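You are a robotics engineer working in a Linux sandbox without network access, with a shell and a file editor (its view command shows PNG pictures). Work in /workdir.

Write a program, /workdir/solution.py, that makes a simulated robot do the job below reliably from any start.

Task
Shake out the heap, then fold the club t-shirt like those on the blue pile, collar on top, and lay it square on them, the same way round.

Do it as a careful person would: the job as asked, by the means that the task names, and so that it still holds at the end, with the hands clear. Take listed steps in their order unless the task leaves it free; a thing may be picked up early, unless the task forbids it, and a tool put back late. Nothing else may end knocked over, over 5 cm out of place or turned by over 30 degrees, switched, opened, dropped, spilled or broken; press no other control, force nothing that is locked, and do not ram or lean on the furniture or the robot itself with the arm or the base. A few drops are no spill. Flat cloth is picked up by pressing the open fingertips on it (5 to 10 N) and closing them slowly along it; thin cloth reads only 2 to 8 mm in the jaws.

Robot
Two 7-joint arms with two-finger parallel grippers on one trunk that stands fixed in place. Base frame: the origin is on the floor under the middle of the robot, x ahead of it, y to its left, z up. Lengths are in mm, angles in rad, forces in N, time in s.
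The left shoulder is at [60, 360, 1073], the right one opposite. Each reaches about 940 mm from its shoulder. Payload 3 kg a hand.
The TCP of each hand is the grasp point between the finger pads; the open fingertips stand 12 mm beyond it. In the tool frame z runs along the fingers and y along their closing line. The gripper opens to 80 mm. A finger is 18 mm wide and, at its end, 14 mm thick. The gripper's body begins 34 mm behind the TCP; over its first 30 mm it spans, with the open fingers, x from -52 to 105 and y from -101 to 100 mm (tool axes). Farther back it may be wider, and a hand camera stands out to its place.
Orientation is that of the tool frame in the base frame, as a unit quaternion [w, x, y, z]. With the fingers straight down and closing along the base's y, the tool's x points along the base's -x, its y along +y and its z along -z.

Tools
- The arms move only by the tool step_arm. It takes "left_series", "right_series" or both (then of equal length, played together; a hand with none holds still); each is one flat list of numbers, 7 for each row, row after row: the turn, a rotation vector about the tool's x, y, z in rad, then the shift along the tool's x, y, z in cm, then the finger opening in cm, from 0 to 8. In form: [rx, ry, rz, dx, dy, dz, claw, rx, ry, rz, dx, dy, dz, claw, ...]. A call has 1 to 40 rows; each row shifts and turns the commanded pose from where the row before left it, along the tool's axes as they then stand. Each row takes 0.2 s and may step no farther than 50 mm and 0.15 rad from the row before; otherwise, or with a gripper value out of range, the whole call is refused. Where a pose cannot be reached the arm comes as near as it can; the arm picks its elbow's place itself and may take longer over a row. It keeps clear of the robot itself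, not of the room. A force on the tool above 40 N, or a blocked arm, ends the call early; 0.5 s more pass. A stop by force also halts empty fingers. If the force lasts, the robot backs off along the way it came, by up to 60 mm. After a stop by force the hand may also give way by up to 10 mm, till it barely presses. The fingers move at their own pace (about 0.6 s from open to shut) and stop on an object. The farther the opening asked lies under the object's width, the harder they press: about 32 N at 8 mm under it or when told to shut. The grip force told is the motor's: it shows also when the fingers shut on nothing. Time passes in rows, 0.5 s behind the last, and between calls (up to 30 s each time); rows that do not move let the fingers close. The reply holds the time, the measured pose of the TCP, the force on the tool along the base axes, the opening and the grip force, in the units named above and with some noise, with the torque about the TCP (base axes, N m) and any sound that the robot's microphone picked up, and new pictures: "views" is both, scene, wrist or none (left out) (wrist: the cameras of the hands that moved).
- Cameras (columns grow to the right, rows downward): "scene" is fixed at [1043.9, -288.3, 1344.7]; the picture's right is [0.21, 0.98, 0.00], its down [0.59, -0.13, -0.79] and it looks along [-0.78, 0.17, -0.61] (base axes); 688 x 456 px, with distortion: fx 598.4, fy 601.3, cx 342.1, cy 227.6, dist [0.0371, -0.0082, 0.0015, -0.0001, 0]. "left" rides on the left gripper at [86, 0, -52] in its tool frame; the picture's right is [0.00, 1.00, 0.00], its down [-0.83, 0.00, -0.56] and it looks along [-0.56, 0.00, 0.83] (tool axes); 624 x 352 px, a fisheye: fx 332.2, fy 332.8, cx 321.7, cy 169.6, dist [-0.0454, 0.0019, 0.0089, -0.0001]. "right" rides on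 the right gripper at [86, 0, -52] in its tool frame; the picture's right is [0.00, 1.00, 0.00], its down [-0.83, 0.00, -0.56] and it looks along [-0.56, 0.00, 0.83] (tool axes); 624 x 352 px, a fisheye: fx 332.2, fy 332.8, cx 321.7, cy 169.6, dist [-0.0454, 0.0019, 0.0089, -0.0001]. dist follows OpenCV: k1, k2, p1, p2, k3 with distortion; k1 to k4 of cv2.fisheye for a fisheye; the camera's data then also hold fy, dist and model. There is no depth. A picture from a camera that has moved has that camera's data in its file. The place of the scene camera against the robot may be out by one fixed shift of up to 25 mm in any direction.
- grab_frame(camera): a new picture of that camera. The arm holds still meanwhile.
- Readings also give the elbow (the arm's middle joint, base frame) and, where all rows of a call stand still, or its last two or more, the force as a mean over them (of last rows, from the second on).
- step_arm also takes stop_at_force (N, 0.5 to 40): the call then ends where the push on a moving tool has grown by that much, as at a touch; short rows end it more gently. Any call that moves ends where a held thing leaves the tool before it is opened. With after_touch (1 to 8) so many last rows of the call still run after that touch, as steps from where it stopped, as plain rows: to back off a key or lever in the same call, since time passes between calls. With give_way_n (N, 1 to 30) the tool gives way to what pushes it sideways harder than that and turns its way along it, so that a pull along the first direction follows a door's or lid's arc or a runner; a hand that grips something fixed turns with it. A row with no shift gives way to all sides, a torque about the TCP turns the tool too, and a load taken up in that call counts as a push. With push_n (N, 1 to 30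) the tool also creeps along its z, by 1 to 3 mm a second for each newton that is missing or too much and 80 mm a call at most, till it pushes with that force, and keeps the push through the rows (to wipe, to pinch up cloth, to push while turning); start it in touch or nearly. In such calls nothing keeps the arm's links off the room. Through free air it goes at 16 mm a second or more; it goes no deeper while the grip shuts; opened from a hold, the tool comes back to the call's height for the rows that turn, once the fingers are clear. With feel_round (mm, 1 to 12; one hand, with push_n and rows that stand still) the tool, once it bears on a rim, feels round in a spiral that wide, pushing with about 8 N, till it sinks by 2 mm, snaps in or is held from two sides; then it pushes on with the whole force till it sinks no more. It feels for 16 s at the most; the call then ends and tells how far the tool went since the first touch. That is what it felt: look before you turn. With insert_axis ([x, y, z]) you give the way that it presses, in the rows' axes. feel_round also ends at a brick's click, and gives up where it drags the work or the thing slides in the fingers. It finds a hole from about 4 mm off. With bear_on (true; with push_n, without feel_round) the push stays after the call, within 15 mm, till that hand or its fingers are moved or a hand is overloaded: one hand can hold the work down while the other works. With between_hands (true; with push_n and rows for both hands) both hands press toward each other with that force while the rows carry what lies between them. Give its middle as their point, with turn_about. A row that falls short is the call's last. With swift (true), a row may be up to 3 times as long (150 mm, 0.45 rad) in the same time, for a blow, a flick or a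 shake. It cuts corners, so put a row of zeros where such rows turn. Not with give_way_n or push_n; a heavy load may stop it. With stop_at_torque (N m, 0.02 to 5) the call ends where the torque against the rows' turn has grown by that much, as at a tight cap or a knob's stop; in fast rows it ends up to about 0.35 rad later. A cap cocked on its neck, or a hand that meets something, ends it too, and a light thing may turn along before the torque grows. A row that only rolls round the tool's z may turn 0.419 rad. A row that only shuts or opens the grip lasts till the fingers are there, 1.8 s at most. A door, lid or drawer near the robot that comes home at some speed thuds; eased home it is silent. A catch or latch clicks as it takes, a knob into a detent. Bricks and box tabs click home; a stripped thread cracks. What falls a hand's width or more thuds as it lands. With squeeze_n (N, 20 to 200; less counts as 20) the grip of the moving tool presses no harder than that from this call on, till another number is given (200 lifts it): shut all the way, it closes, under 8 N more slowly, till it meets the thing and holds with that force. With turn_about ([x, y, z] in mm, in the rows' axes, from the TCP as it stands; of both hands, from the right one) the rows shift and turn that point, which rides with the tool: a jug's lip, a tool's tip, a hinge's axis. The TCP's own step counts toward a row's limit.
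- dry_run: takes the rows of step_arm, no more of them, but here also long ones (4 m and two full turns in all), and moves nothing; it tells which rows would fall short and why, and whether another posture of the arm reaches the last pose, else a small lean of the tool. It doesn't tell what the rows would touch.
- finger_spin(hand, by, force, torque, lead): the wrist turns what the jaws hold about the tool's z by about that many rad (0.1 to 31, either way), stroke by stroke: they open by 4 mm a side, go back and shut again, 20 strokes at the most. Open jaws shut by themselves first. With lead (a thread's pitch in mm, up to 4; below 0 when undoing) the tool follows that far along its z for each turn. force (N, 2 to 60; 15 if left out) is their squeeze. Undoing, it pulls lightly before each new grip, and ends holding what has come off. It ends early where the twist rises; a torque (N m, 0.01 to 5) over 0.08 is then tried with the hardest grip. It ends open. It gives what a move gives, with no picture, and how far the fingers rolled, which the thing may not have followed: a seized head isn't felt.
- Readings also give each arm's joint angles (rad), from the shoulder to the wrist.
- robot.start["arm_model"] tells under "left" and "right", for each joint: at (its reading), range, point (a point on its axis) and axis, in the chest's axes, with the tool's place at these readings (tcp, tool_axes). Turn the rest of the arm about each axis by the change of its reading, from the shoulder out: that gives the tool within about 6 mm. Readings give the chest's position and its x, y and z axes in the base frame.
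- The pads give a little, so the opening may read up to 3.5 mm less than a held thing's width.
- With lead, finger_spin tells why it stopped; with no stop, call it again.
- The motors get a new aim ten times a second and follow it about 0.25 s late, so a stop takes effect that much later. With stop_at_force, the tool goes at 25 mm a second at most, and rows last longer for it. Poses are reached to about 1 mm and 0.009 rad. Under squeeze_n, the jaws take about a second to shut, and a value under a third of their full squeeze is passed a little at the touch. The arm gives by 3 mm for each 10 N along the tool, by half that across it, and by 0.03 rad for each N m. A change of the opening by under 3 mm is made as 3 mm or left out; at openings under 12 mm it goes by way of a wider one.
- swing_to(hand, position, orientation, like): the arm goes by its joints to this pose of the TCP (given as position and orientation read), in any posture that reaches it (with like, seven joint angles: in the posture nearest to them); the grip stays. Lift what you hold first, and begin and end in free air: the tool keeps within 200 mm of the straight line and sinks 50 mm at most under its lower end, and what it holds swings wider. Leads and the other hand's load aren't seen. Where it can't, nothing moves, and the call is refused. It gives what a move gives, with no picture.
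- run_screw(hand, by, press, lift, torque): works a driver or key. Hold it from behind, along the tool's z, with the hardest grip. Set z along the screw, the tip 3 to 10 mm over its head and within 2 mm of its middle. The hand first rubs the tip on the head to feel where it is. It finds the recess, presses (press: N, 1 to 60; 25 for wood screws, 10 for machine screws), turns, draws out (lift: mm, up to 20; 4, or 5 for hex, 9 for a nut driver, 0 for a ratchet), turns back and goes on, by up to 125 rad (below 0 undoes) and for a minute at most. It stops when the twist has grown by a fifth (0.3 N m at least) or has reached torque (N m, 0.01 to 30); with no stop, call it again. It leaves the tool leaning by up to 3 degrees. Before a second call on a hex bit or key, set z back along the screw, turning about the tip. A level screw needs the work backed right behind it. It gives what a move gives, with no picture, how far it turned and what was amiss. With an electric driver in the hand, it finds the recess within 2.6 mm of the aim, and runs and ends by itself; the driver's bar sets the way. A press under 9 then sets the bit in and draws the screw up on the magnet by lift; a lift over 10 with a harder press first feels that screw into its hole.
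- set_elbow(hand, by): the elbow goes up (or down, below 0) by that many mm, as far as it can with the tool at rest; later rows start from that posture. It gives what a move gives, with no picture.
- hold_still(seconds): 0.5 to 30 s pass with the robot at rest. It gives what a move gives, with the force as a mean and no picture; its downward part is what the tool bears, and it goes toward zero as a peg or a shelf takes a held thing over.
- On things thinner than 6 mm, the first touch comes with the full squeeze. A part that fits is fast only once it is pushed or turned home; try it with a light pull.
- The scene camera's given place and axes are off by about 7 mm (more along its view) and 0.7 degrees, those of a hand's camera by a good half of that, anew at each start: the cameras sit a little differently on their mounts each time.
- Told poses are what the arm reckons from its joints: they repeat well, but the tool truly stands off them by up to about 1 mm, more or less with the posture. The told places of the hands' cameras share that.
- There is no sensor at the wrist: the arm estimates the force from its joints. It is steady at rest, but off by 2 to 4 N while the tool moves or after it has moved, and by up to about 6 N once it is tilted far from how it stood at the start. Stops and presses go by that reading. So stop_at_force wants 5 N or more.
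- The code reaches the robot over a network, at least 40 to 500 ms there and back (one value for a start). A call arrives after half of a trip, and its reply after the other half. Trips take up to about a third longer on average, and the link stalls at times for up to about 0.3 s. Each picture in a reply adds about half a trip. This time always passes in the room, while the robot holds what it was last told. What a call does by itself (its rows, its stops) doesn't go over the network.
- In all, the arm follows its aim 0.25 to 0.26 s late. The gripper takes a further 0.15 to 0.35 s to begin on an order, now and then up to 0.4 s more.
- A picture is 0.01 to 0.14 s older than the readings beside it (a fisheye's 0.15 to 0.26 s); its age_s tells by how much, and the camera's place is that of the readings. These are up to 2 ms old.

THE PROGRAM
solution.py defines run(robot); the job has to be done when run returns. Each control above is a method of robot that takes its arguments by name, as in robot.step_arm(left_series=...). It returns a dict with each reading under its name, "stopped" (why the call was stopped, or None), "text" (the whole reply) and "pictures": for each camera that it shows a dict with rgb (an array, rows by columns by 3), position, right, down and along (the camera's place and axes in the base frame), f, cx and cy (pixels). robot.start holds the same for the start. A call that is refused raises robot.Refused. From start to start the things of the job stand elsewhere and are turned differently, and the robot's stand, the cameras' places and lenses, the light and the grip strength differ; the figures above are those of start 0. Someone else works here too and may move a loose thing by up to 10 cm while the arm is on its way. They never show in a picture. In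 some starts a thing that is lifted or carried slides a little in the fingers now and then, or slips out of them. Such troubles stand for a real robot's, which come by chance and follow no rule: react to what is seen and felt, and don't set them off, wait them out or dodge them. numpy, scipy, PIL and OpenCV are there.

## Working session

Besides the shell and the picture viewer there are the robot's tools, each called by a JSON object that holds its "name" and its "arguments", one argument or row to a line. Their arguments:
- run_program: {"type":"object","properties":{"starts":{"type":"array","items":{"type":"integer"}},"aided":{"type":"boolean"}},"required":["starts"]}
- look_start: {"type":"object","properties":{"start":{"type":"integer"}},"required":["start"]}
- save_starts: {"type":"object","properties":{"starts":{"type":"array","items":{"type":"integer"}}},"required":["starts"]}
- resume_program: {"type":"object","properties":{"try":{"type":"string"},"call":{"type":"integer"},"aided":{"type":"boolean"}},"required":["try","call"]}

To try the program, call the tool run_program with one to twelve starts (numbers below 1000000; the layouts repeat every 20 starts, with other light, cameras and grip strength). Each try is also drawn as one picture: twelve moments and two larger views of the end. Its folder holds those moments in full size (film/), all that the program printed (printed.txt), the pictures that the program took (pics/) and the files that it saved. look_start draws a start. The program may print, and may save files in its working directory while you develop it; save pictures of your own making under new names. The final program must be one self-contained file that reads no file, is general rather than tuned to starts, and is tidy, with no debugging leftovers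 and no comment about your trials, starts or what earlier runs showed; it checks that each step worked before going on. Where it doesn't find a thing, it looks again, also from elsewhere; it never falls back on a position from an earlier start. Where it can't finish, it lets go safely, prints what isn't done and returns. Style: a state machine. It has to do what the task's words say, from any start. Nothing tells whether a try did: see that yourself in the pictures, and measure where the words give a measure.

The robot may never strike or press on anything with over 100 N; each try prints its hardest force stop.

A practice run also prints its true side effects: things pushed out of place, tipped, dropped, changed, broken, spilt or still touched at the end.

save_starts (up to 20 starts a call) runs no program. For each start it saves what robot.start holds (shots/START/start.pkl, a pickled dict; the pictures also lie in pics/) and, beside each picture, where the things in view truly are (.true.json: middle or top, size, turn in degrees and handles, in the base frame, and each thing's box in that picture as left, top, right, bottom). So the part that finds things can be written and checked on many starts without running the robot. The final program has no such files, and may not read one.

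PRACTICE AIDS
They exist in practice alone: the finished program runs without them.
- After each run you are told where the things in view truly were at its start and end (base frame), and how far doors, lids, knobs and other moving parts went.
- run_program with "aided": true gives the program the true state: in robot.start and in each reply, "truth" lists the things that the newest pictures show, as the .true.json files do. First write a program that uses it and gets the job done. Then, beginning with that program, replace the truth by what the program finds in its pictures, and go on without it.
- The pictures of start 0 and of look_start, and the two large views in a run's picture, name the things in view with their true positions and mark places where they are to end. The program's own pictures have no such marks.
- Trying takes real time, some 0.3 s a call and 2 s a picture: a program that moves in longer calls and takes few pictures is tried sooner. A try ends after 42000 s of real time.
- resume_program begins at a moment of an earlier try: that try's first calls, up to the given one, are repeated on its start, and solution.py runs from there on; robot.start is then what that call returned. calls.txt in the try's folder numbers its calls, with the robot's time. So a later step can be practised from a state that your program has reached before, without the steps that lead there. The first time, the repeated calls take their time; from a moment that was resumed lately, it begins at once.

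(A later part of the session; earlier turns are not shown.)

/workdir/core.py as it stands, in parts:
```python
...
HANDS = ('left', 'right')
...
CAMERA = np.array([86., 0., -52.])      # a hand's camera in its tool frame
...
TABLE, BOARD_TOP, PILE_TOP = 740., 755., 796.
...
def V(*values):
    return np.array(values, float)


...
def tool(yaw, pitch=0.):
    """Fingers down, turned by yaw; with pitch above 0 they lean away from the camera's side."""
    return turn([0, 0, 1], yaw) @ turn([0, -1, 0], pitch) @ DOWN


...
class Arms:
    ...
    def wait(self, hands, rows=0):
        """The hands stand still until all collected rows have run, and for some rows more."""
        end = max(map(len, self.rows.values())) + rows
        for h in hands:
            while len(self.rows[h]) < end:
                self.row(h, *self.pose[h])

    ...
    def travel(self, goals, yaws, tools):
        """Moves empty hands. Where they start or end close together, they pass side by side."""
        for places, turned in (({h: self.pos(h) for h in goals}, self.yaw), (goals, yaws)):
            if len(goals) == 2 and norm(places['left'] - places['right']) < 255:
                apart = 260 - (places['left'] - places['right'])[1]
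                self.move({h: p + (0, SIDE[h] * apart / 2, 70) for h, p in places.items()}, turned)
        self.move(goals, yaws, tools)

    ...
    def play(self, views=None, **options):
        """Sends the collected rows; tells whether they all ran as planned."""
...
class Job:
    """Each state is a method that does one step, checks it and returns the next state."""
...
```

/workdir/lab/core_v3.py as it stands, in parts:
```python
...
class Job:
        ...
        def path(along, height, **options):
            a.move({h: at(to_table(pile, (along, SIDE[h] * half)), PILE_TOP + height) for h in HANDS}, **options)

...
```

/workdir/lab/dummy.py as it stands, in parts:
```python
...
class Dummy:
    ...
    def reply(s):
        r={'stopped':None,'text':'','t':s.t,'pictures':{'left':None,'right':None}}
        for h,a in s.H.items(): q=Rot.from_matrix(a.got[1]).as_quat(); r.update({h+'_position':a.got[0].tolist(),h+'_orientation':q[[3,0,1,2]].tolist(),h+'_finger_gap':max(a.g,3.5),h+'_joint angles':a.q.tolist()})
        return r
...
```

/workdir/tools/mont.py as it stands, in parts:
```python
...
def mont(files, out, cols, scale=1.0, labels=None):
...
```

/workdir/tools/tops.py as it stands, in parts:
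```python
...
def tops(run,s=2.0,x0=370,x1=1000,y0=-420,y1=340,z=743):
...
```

```bash
cd /workdir; grep -v "^ #\|swing" runs/026_start115/printed.txt | cut -c1-170; cat tools/tops.py
```

```text
  board [620.  82.  -5.] []
  board [607. 340.  11.] []
  board [598. 380.   3.] []
== clear_table -> shake_out t25 r107
== shake_out -> take_tip t48 r547
== take_tip -> trail_out t57 r627
== trail_out -> stretch_ends t69 r963
== stretch_ends -> spread t94 r1454
  fit [ 918. -293.  134.] down share 0.57
  holds [44,sleeve,True,right] [85,shoulder,False,right] [95,shoulder,True,right] [114,sleeve,False,right] [{r:[774,-375],l:[494,-203]}]
== spread -> spread t120 r1920
  fit [ 653. -329.   95.] up share 0.68
  check lies_open False [13, 117, 10, 4, 8, 5] (22, 28, 20, 22, 45, 40)
  holds [114,shoulder,False,right] [124,shoulder,True,right] [144,shoulder,False,right] [224,shoulder,True,right] [{r:[822,-238],l:[754,103]}]
== spread -> spread t148 r2480
  fit [ 563. -327.   90.] down share 0.73
  holds [39,shoulder,False,right] [66,sleeve,True,right] [66,sleeve,False,right] [119,hem,True,left] [{r:[713,-293],l:[706,86]}]
== spread -> spread t178 r2969
  fit [ 557. -335.   89.] up share 0.74
  check lies_open True [10, 15, 6, 5, 27, -1] (22, 28, 20, 22, 45, 40)
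== spread -> fold_first_side t184 r3034
== fold_first_side -> fold_other_side t200 r3350
  fit [ 506. -389.   89.] down share 0.62
  check fold_other_side False [4, -31, -33, 3, 15, 19, 2] (14, 22, 27, 20, 28, 22, 26)
== fold_other_side -> spread t206 r3407
  fit [ 506. -389.   89.] down share 0.62
  holds [18,shoulder,False,right] [57,sleeve,True,right] [57,sleeve,False,right] [98,shoulder,True,right] [{r:[656,-371],l:[656,27]}]
== spread -> spread t231 r3849
  fit [ 567. -334.   93.] up share 0.72
  check lies_open False [6, 14, 7, 6, 46, 3] (22, 28, 20, 22, 45, 40)
  holds [29,sleeve,True,right] [64,shoulder,False,right] [74,shoulder,True,right] [99,sleeve,False,right] [{r:[717,-297],l:[777,32]}]
== spread -> spread t260 r4370
  fit [ 686. -301.  101.] up share 0.81
  check lies_open False [36, 28, 7, 0, 11, 11] (22, 28, 20, 22, 45, 40)
  holds [74,shoulder,False,right] [106,shoulder,False,right] [116,shoulder,True,right] [154,shoulder,True,right] [{r:[535,-268],l:[467,85]}]
== spread -> spread t287 r4865
  fit [ 600. -324.   91.] up share 0.83
  check lies_open True [3, 7, 11, 3, 7, 1] (22, 28, 20, 22, 45, 40)
== spread -> fold_first_side t292 r4915
== fold_first_side -> fold_other_side t308 r5265
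  fit [ 513. -389.   89.] down share 0.65
  check fold_other_side False [2, -29, -27, 3, 10, 10, 1] (14, 22, 27, 20, 28, 22, 26)
== fold_other_side -> spread t316 r5333
  fit [ 511. -388.   88.] down share 0.65
  holds [19,shoulder,False,right] [56,sleeve,True,right] [56,sleeve,False,right] [99,shoulder,True,right] [{r:[663,-370],l:[666,25]}]
== spread -> spread t340 r5730
  fit [ 561. -330.   91.] up share 0.74
  check lies_open True [6, 11, 5, 4, 34, 1] (22, 28, 20, 22, 45, 40)
== spread -> fold_first_side t346 r5783
== fold_first_side -> fold_other_side t359 r6017
  fit [ 509. -394.   89.] down share 0.63
  check fold_other_side False [2, -29, -29, 4, 13, 17, 6] (14, 22, 27, 20, 28, 22, 26)
== fold_other_side -> spread t364 r6074
  fit [ 511. -393.   89.] down share 0.63
  holds [21,shoulder,False,right] [64,sleeve,True,right] [64,sleeve,False,right] [101,shoulder,True,right] [{r:[663,-372],l:[660,21]}]
== spread -> spread t388 r6508
  fit [ 577. -319.   94.] up share 0.73
  check lies_open True [4, 6, 17, 8, 43, 4] (22, 28, 20, 22, 45, 40)
== spread -> fold_first_side t394 r6571
== fold_first_side -> fold_other_side t408 r6819
  fit [ 506. -400.   89.] down share 0.63
  check fold_other_side False [3, -27, -23, 3, 20, 7, 11] (14, 22, 27, 20, 28, 22, 26)
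== fold_other_side -> spread t413 r6865
  fit [ 507. -399.   89.] down share 0.63
  holds [23,shoulder,False,right] [74,sleeve,True,right] [74,sleeve,False,right] [103,shoulder,True,right] [{r:[658,-377],l:[657,13]}]
== spread -> spread t433 r7244
  fit [ 557. -334.   91.] up share 0.7
  check lies_open False [11, 30, 6, 7, 54, 1] (22, 28, 20, 22, 45, 40)
  holds [100,sleeve,True,right] [103,shoulder,False,right] [113,shoulder,True,right] [143,shoulder,False,right] [{r:[718,-279],l:[773,5]}]
== spread -> spread t464 r7973
  fit [ 710. -289.  106.] up share 0.79
  check lies_open False [53, 33, 4, 1, 3, 16] (22, 28, 20, 22, 45, 40)
  holds [91,shoulder,False,right] [94,sleeve,True,right] [115,shoulder,False,right] [125,shoulder,True,right] [{r:[547,-256],l:[456,74]}]
== spread -> spread t493 r8331
  fit [ 732. -288.  109.] up share 0.79
  check lies_open False [67, 45, 5, 5, 4, 19] (22, 28, 20, 22, 45, 40)
  holds [87,shoulder,False,right] [123,sleeve,True,right] [130,shoulder,False,right] [140,shoulder,True,right] [{r:[563,-265],l:[461,62]}]
== spread -> spread t523 r8756
  fit [ 589. -330.   90.] up share 0.8
  check lies_open True [7, 11, 9, 6, 14, 0] (22, 28, 20, 22, 45, 40)
== spread -> fold_first_side t529 r8789
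== fold_first_side -> fold_other_side t546 r8996
  fit [ 499. -393.   86.] down share 0.63
  check fold_other_side False [3, -37, -23, 4, 19, 12, 2] (14, 22, 27, 20, 28, 22, 26)
== fold_other_side -> spread t551 r9044
  fit [ 500. -392.   86.] down share 0.64
  holds [22,shoulder,False,right] [59,sleeve,True,right] [59,sleeve,False,right] [102,shoulder,True,right] [{r:[654,-378],l:[667,15]}]
== spread -> spread t573 r9358
  fit [ 555. -329.   90.] up share 0.74
  check lies_open True [4, 14, 5, 1, 34, 0] (22, 28, 20, 22, 45, 40)
== spread -> fold_first_side t580 r9411
== fold_first_side -> fold_other_side t593 r9619
  fit [ 500. -393.   87.] down share 0.64
  check fold_other_side False [2, -28, -25, 3, 15, 12, 2] (14, 22, 27, 20, 28, 22, 26)
== fold_other_side -> spread t597 r9676
  fit [ 502. -394.   87.] down share 0.64
  holds [22,shoulder,False,right] [63,sleeve,True,right] [63,sleeve,False,right] [102,shoulder,True,right] [{r:[655,-376],l:[663,17]}]
== spread -> spread t621 r10175
  fit [ 553. -332.   90.] up share 0.72
  check lies_open True [3, 17, 7, 1, 41, 0] (22, 28, 20, 22, 45, 40)
== spread -> fold_first_side t629 r10235
== fold_first_side -> fold_other_side t645 r10567
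  fit [ 511. -402.   90.] down share 0.63
  check fold_other_side False [3, -20, -29, 8, 22, 17, 8] (14, 22, 27, 20, 28, 22, 26)
== fold_other_side -> spread t650 r10634
  fit [ 513. -396.   90.] down share 0.63
  holds [24,shoulder,False,right] [80,sleeve,True,right] [80,sleeve,False,right] [104,shoulder,True,right] [{r:[663,-370],l:[648,21]}]
== spread -> spread t673 r11193
  fit [ 566. -317.   95.] up share 0.67
  check lies_open False [4, 5, 26, 19, 60, 5] (22, 28, 20, 22, 45, 40)
  holds [73,sleeve,True,right] [73,shoulder,False,right] [83,shoulder,True,right] [125,hem,True,left] [{r:[713,-281],l:[755,15]}]
== spread -> spread t704 r11770
Not done: the shirt could not be folded in time
  board [620.  74.   3.] []
  check return_pile True [0, 0, 1] (1.6, 1.6, 2)
== return_pile -> None t730 r11948
import sys,glob,os; sys.path.insert(0,'/workdir/tools')
from geo import *; from mont import mont
def tops(run,s=2.0,x0=370,x1=1000,y0=-420,y1=340,z=743):
    out=[]; d=run+'/pics' if os.path.isdir(run+'/pics') else run
    for n in sorted({os.path.basename(f)[:3] for f in glob.glob(d+'/???_*.png')}):
        C=[load(f) for f in (f'{d}/{n}_left.png',f'{d}/{n}_right.png') if os.path.exists(f)]
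        C=[c for c in C if abs(c['position'][2]-1280)<12 and abs(c['along'][2]+.92)<.02 and c['position'][1]<100]
        if not C: continue
        X,Y=np.meshgrid(np.arange(x1,x0,-s),np.arange(y1,y0,-s),indexing='ij'); acc=0; W=1e-9
        for c in C:
            uv=project(c,np.stack([X,Y,np.full_like(X,z)],-1)); u,v=uv[...,0],uv[...,1]; a=np.abs(u-c['cx'])
            w=((u>1)&(u<622)&(v>1)&(v<350))*np.where((v>228)&(a>80)&(a<160+.9*(v-228)),1e-4,1)*np.exp(-a/25)*1e6
            acc=acc+ortho(c,z,x0,x1,y0,y1,s)*w[...,None]; W=W+w
        out.append((n,grid((acc/W[...,None]).astype(np.uint8),x1,y1,s)))
    return out
if __name__=='__main__':
    A=[a for a in sys.argv[1:] if '=' not in a]; K=dict(a.split('=') for a in sys.argv[1:] if '=' in a)
    T=[(r[-7:]+' '+t[0],t[1]) for r in A for t in tops(r,float(K.get('s',2.5))) if int(K.get('a',0))<=int(t[0])<=int(K.get('b',999))]
    mont([t[1] for t in T],'/workdir/view/a.png',int(K.get('c',5)),1,[t[0] for t in T])
```

```bash
cd /workdir; python3 tools/tops.py runs/026_start115 s=2.2 c=5 b=125; cp view/a.png view/b.png; python3 tools/tops.py runs/026_start121 s=2.2 c=5
```

```text
(no output)
```

View /workdir/view/b.png

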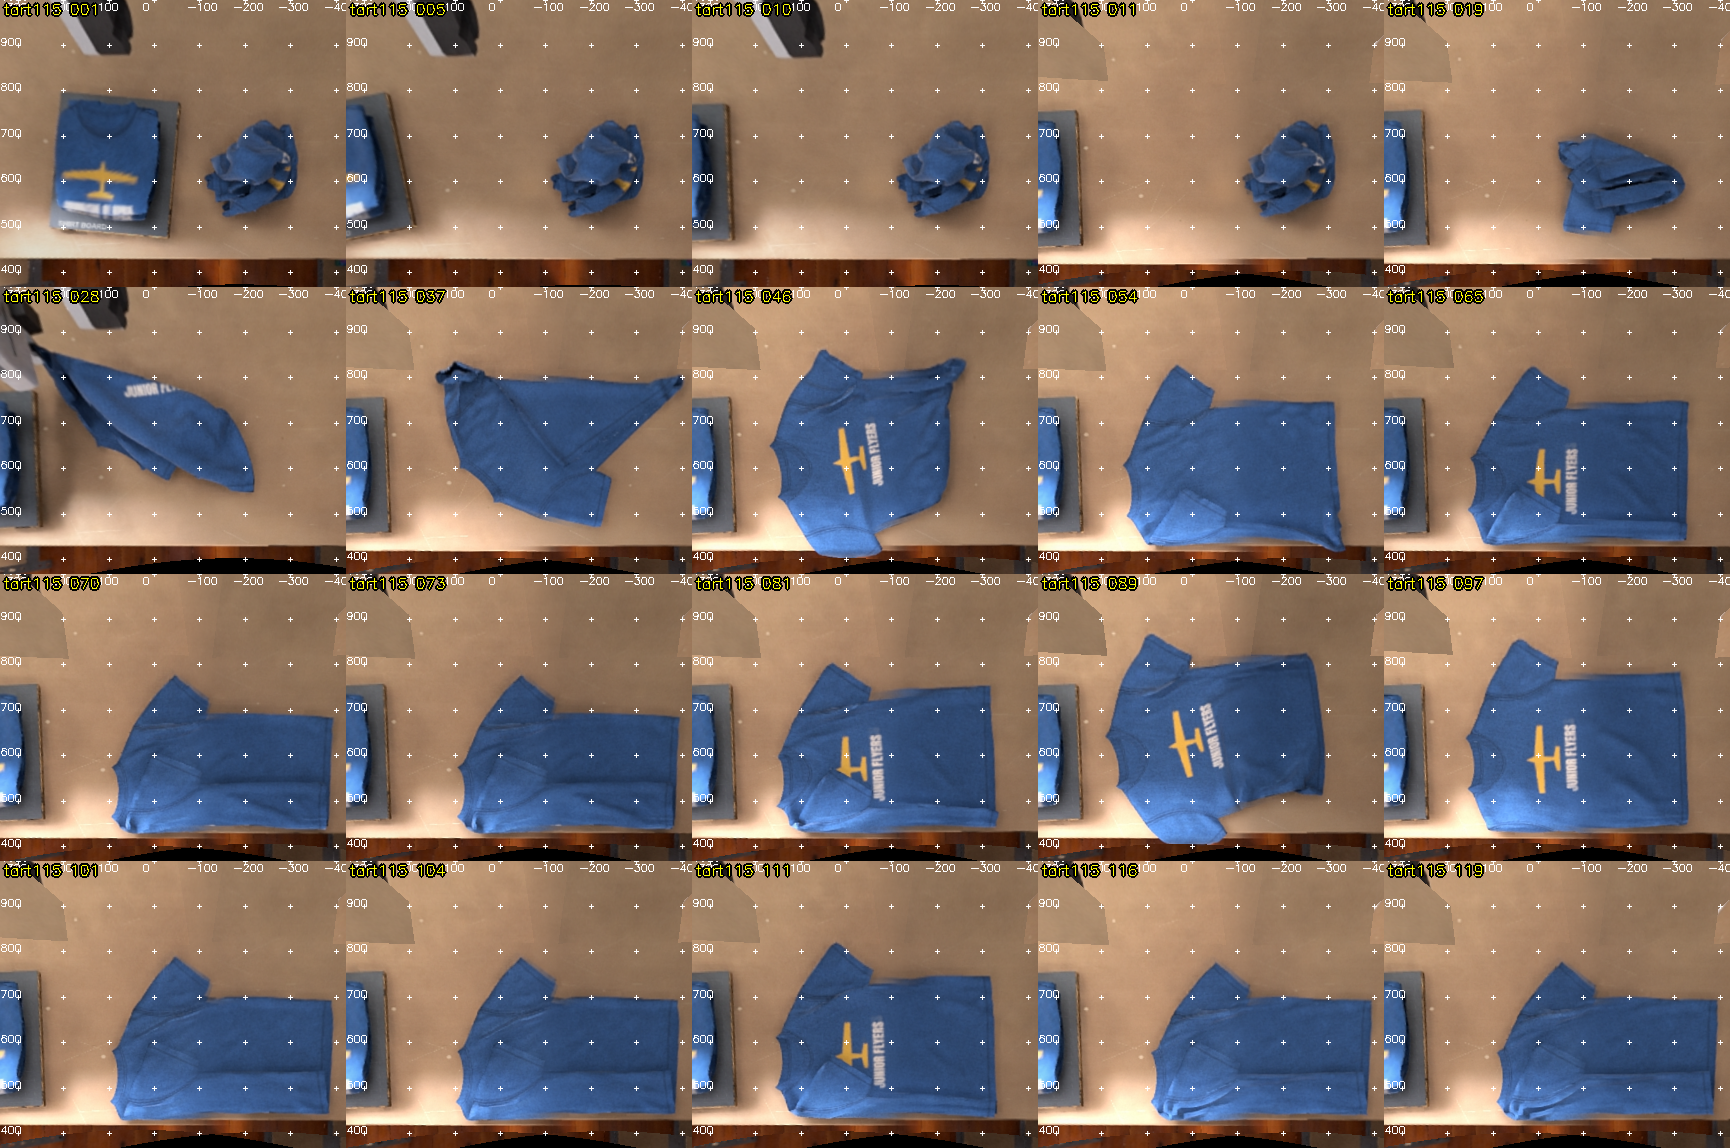

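View /workdir/view/a.png

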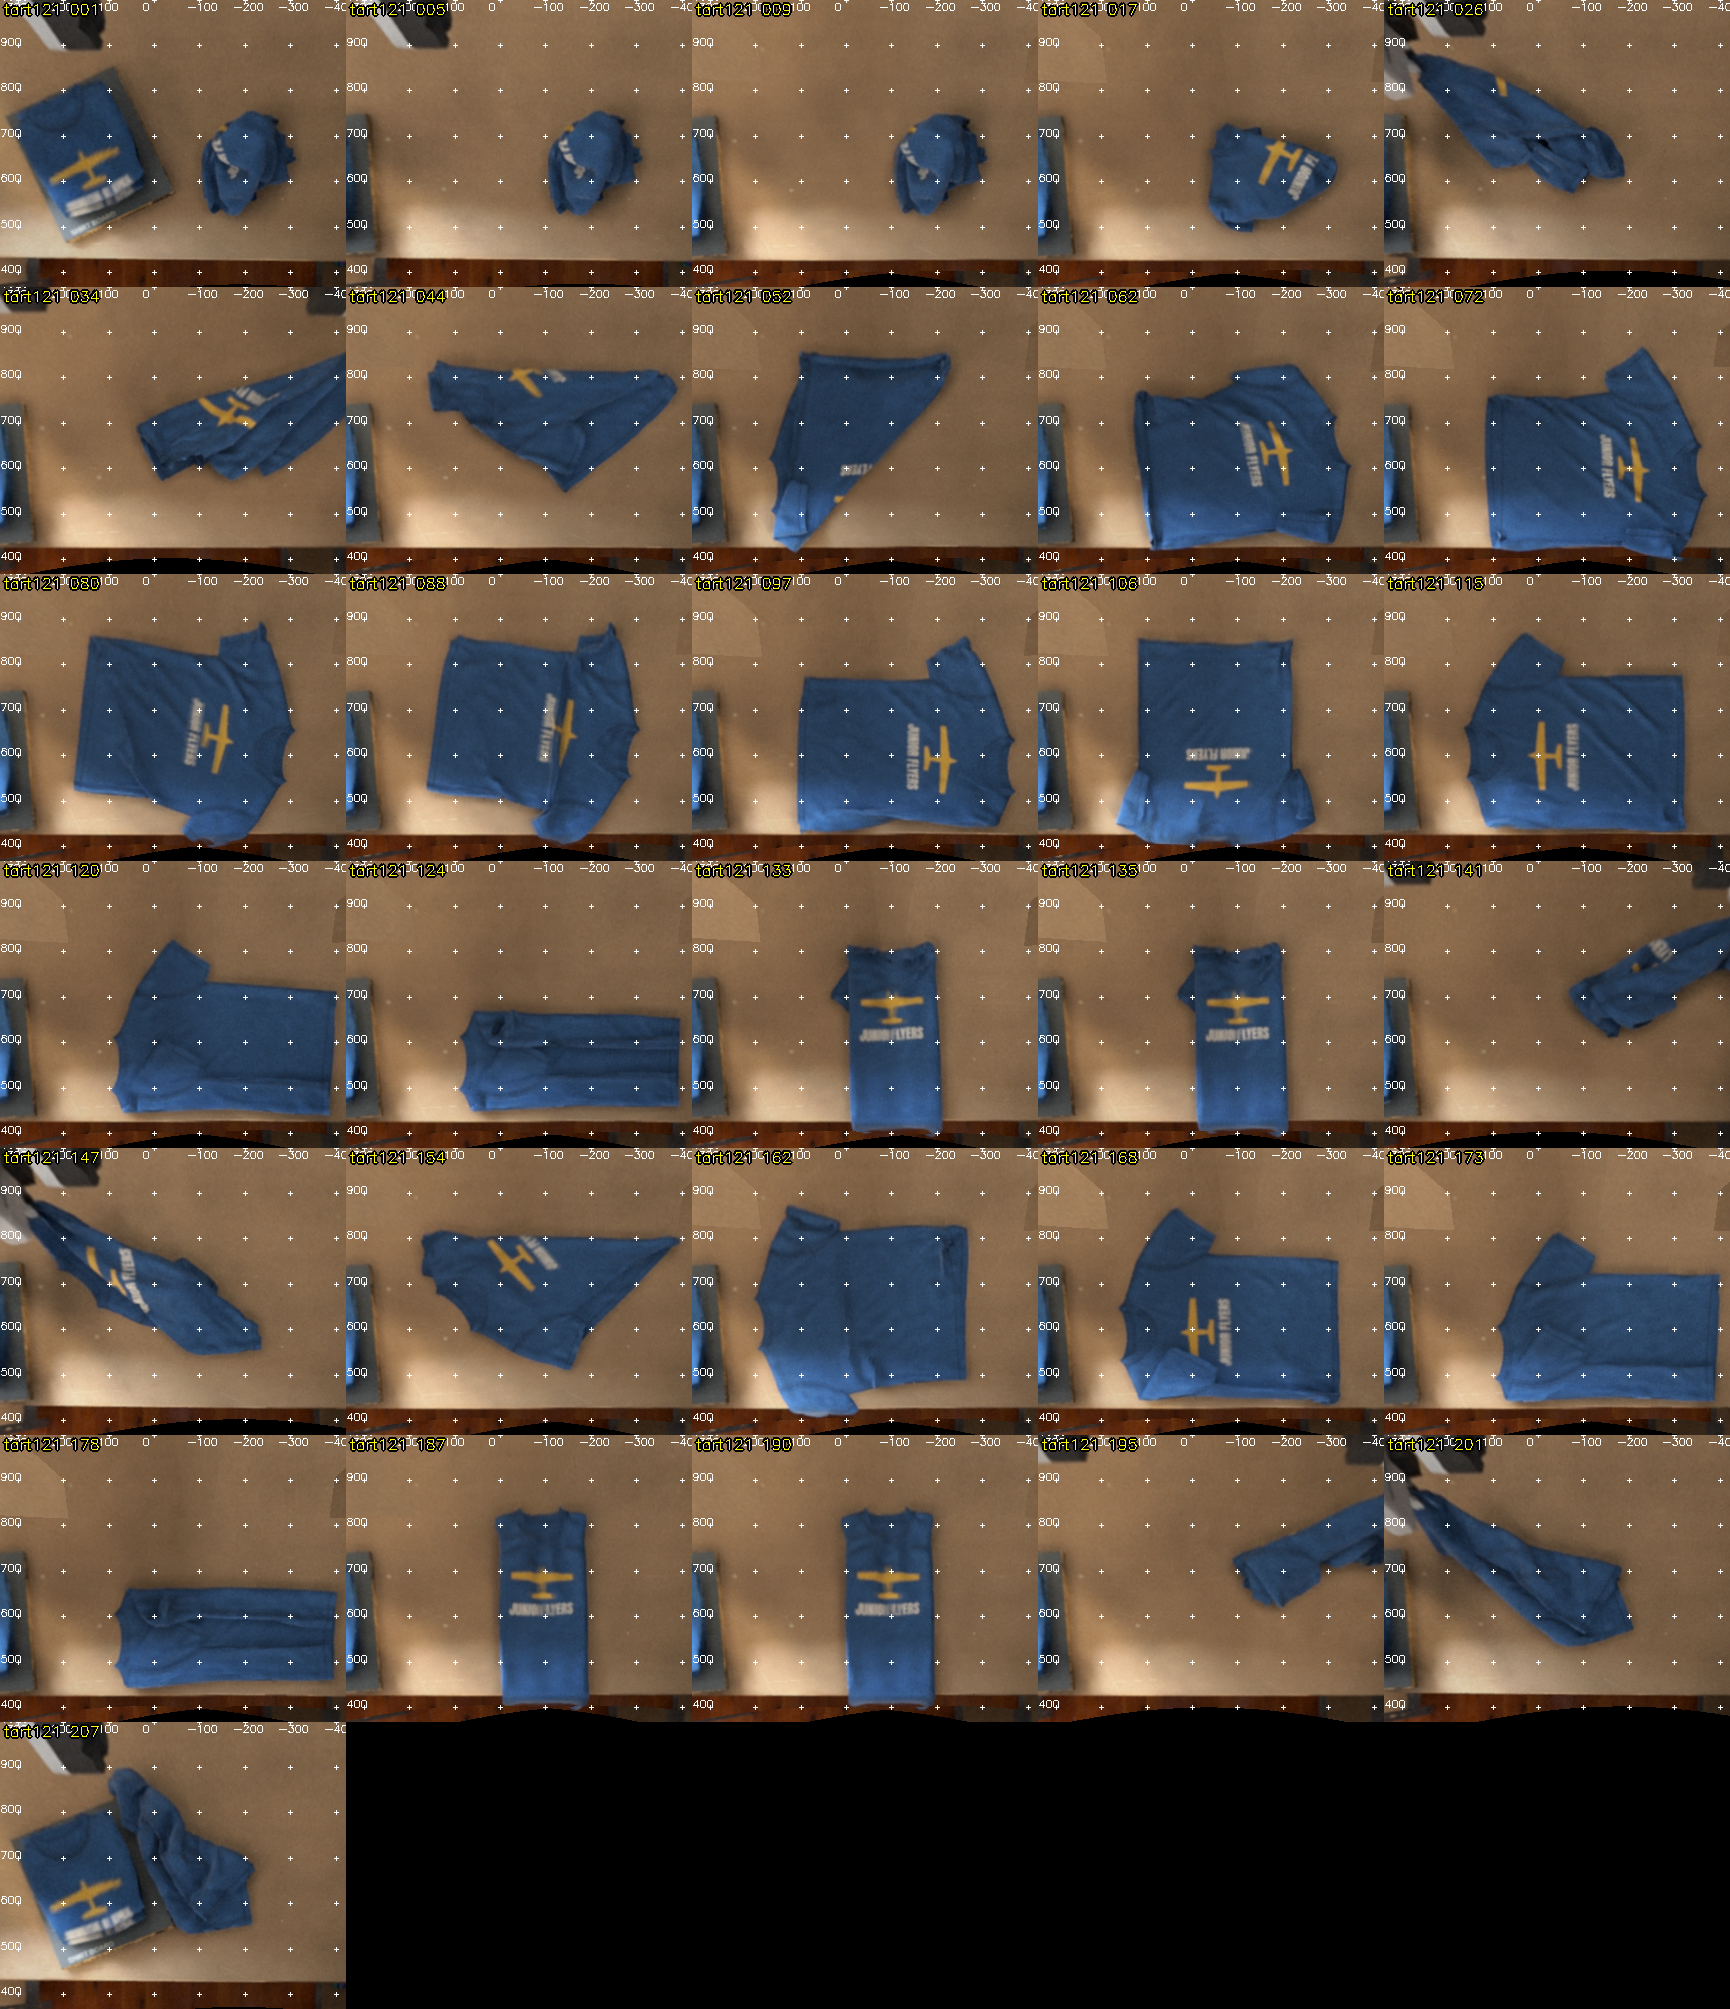

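```bash
cd /workdir
cat > lab/z.py <<'E'
import sys; sys.path[:0]=['/workdir/tools','/workdir']
from geo import *; from mont import mont; from tops import tops
T=[]
for r,ns in (('026_start121',('120','124','133','173','178','187')),('025_start42',None),('023_start101',None),('023_start104',None)):
    A=tops('runs/'+r,1.0,420,880,-260,120)
    print(r,[a[0] for a in A])
    T+=[(r[-3:]+' '+n,np.uint8(255*(im/255)**.7)) for n,im in A if ns and n in ns]
mont([t[1] for t in T],'view/a.png',3,1.3,[t[0] for t in T])
E
python3 lab/z.py; grep -n -B12 "== turn_over" runs/026_start121/printed.txt | cut -c1-190; cat tools/geo.py
```

```text
026_start121 ['001', '005', '009', '017', '026', '034', '044', '052', '062', '072', '080', '088', '097', '106', '115', '120', '124', '133', '135', '141', '147', '154', '162', '168', '173', '178', '187', '190', '195', '201', '207']
025_start42 ['081', '082', '090', '092', '108']
023_start101 ['001', '005', '009', '017', '026', '035', '044', '052', '061', '069', '080', '084', '090', '093', '099', '106', '112', '114', '115', '118', '123', '130', '137', '145', '153', '160', '168', '177', '181', '185', '188', '193', '200', '205', '208', '210']
023_start104 ['001', '005', '009', '012', '013', '021', '030', '039', '048', '057', '066', '072', '077', '079', '084', '089', '096', '100', '103']
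134-  check fold_other_side True [3, 6, -8, 10, 4, 8, 3] (14, 22, 27, 20, 28, 22, 26)
135- #89 pinch n18 403+6.6 l[774,-20,776]e2 g3.4 q0.3,-0.4,0.7 r[694,-379,773]e2 g3.6 q0.0,-0.0,0.6 
136- #90 put_down n8 405+0.7 l[621,-14,771]e3 g3.4 q0.4,-0.4,0.7 r[626,-378,771]e2 g3.6 q0.0,-0.0,0.4 
137-== fold_other_side -> turn_over t405 r7134
138- #91 look n18 410+1.0 l[540,31,1212]e1 g80.1 q0.5,0.0,1.7 r[539,-231,1213]e1 g79.8 q0.2,0.1,1.6 
139-  check turn_over True [4, 12] (24, 34)
140- #92 pinch n32 419+2.9 l[648,55,773]e3 g2.2 q0.5,-0.6,0.7 r[476,52,776]e3 g4.8 q-0.4,-1.0,0.2 
141- #93 turn_over n14 423+1.4 l[646,-72,1238]e2 g2.2 q0.7,-0.4,1.4 r[477,-71,1239]e1 g4.8 q-0.2,-0.6,0.9 
142-  swing right [ 0.57 -0.44  0.11  2.27 -0.46  0.85  0.92]
143- #95 turn_over n12 428+1.4 l[519,-1,1239]e1 g2.2 q0.6,0.2,1.3 r[520,-169,1240]e1 g4.5 q-0.6,-0.0,1.4 
144-  swing right [ 0.23 -0.23  0.09  1.91  0.16  1.41 -1.27]
145- #97 put_down n22 436+0.8 l[782,-2,765]e2 g2.2 q0.2,-0.3,0.3 r[777,-171,764]e3 g4.5 q0.0,0.1,0.2 
146:== turn_over -> bring_pile t436 r7879
--
209- #135 pinch n16 609+3.5 l[771,-26,776]e1 g3.4 q0.2,-0.3,0.7 r[703,-377,773]e2 g4.5 q-0.1,0.1,0.6 
210- #136 put_down n8 611+0.6 l[612,-26,772]e1 g3.1 q0.2,-0.3,0.7 r[624,-377,772]e1 g4.5 q-0.1,0.1,0.4 
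211-== fold_other_side -> turn_over t611 r10704
212- #137 look n17 616+1.1 l[539,30,1212]e1 g80.1 q0.3,0.1,1.7 r[540,-230,1212]e0 g79.8 q0.0,0.1,1.6 
213-  swing right [ 0.   -0.08  0.23  1.77  0.07  1.64  0.23]
214-  check turn_over True [6, 9] (24, 34)
215- #139 pinch n32 627+3.4 l[637,55,774]e0 g5.0 q0.3,-0.4,0.7 r[473,52,776]e1 g5.3 q-0.3,-1.1,0.2 
216- #140 turn_over n14 631+0.9 l[641,-74,1240]e1 g5.0 q0.5,-0.3,1.4 r[475,-76,1240]e0 g5.3 q-0.2,-0.6,0.9 
217-  swing right [ 0.57 -0.46  0.11  2.29 -0.46  0.84  0.9 ]
218- #142 turn_over n12 636+0.9 l[519,-2,1239]e1 g4.8 q0.4,0.2,1.3 r[520,-168,1240]e1 g4.2 q-0.6,-0.0,1.4 
219-  swing right [ 0.23 -0.23  0.1   1.91  0.16  1.42 -1.26]
220- #144 put_down n22 643+0.9 l[780,-1,765]e2 g4.5 q0.1,-0.1,0.3 r[777,-166,765]e4 g4.5 q0.0,0.1,0.2 
221:== turn_over -> bring_pile t643 r11365
import numpy as np, cv2, json, pickle
def project(cam, P):
    P=np.asarray(P,float); d=P-np.asarray(cam['position'])
    x=d@np.asarray(cam['right']); y=d@np.asarray(cam['down']); z=d@np.asarray(cam['along'])
    k=cam['dist']
    if cam['model']=='fisheye':
        r=np.hypot(x,y)+1e-9; th=np.arctan2(r,z); t2=th*th
        s=th*(1+t2*(k[0]+t2*(k[1]+t2*(k[2]+t2*k[3]))))/r
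        u,v=x*s,y*s; ok=th<1.25
    else:
        zz=np.maximum(z,1e-3); a,b=x/zz,y/zz; r2=a*a+b*b; g=1+r2*(k[0]+r2*(k[1]+r2*k[4]))
        u=a*g+2*k[2]*a*b+k[3]*(r2+2*a*a); v=b*g+k[2]*(r2+2*b*b)+2*k[3]*a*b; ok=(z>1)&(r2<1.2)
    U=np.where(ok,cam['f']*u+cam['cx'],-1e4); V=np.where(ok,cam['fy']*v+cam['cy'],-1e4)
    return np.stack([U,V],-1)
def ortho(cam,z=740,x0=250,x1=1150,y0=-700,y1=800,s=2.0):
    # picture: up = +x, left = +y
    xs=np.arange(x1,x0,-s); ys=np.arange(y1,y0,-s)
    X,Y=np.meshgrid(xs,ys,indexing='ij')
    uv=project(cam,np.stack([X,Y,np.full_like(X,z)],-1)).astype(np.float32)
    return cv2.remap(np.ascontiguousarray(cam['rgb'][...,::-1]),uv[...,0],uv[...,1],cv2.INTER_LINEAR)
def grid(im,x1=1150,y1=800,s=2.0,step=100):
    im=im.copy()
    for x in range(0,1500,step):
        r=int((x1-x)/s)
        if 0<=r<im.shape[0]:
            cv2.putText(im,str(x),(0,r),0,0.35,(255,255,255),1)
            for y in range(-1000,1000,step):
                c=int((y1-y)/s); cv2.drawMarker(im,(c,r),(255,255,255),0,5,1)
    for y in range(-1000,1000,step):
        c=int((y1-y)/s); cv2.putText(im,str(y),(c-12,10),0,0.35,(255,255,255),1)
    return im
def load(png):
    cam=json.load(open(png[:-4]+'.json')); cam['rgb']=cv2.imread(png)[...,::-1].copy(); return cam
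```

View /workdir/view/a.png

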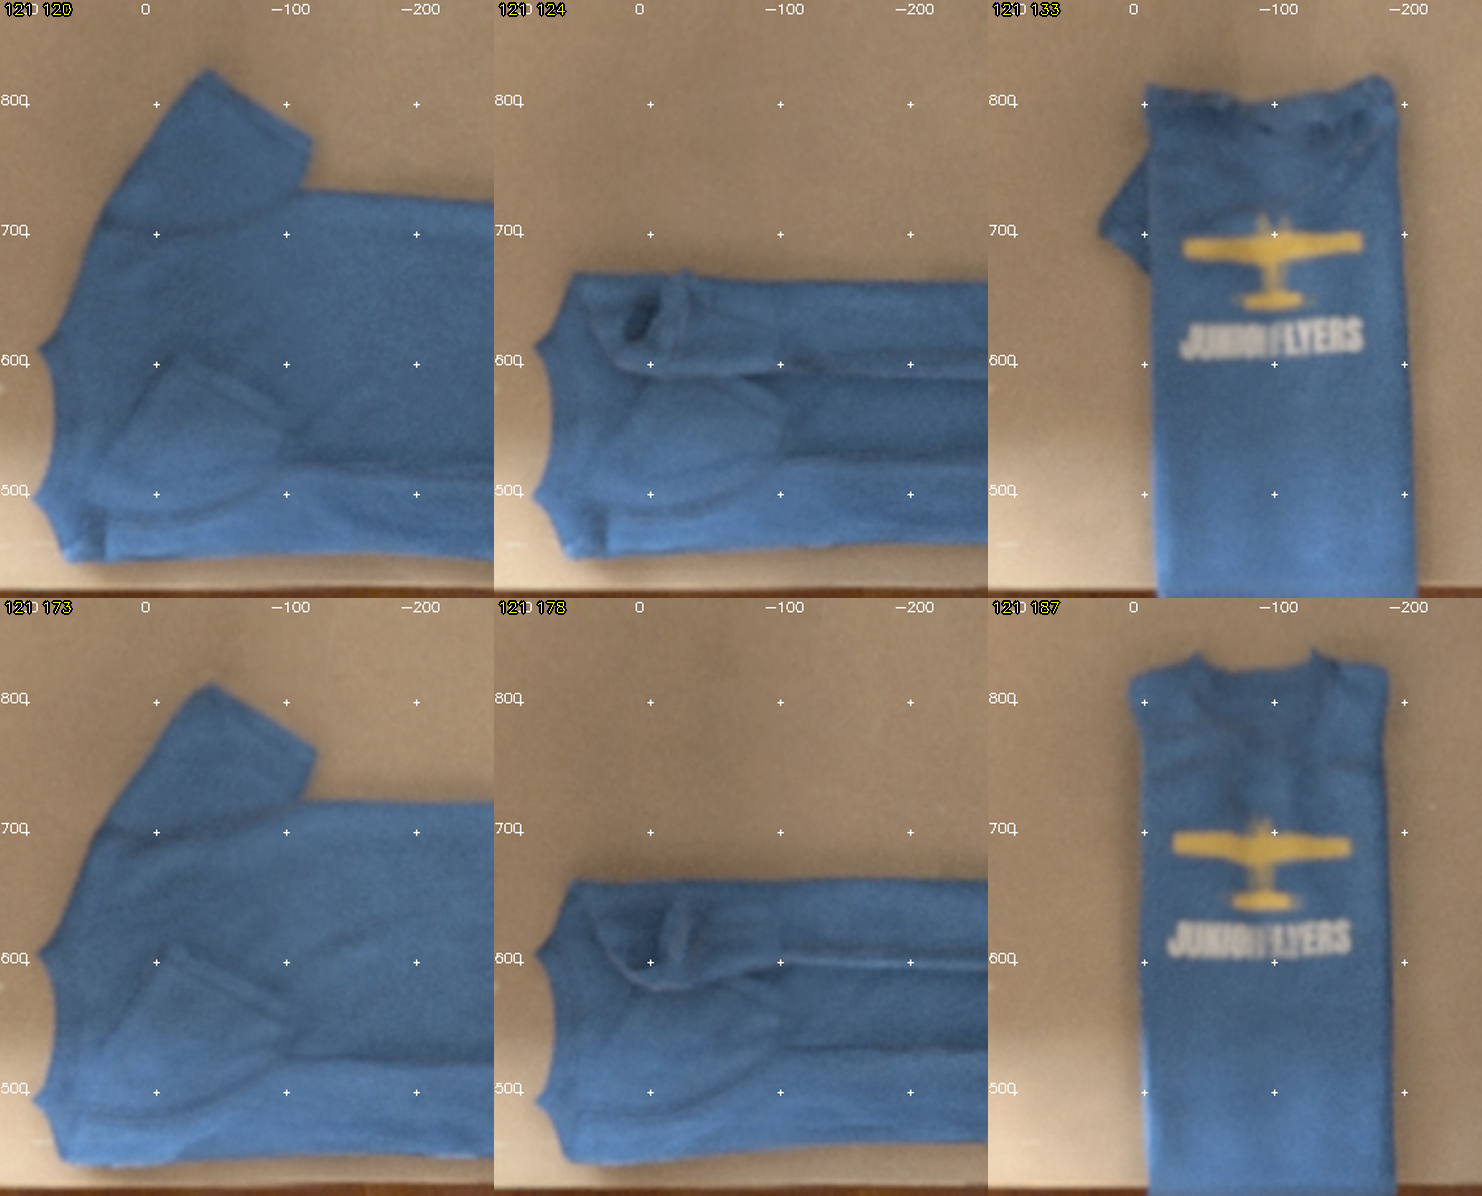

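```bash
cd /workdir; cat core.py > solution.py; cat >> solution.py <<'E'


def run(robot):
    import pickle
    j = Job(robot); a = j.arms; out = {}
    def look(targets, yaw):
        R = tool(yaw, -11)
        goals = {h: V(x - 165, y, TABLE + 540) - R @ CAMERA for h, (x, y) in targets.items()}
        a.travel(goals, dict.fromkeys(targets, yaw), dict.fromkeys(targets, R))
        a.wait(targets, 1)
        ran = a.play(views='wrist')
        print(yaw, ran, a.reply['t'], [np.round(a.reply[h + '_joint angles'], 1) for h in HANDS])
        return {h: a.reply['pictures'][h] for h in targets}
    T = {'left': (640, 150), 'right': (630, -210)}
    for yaw in (0, 60, -60):
        out[yaw] = look(T, yaw)
    out['truth'] = robot.start.get('truth')
    out['far'] = look({'left': (640, 450), 'right': (640, 130)}, 0)
    pickle.dump(out, open('cal.pkl', 'wb'))
E
```

```text
(no output)
```

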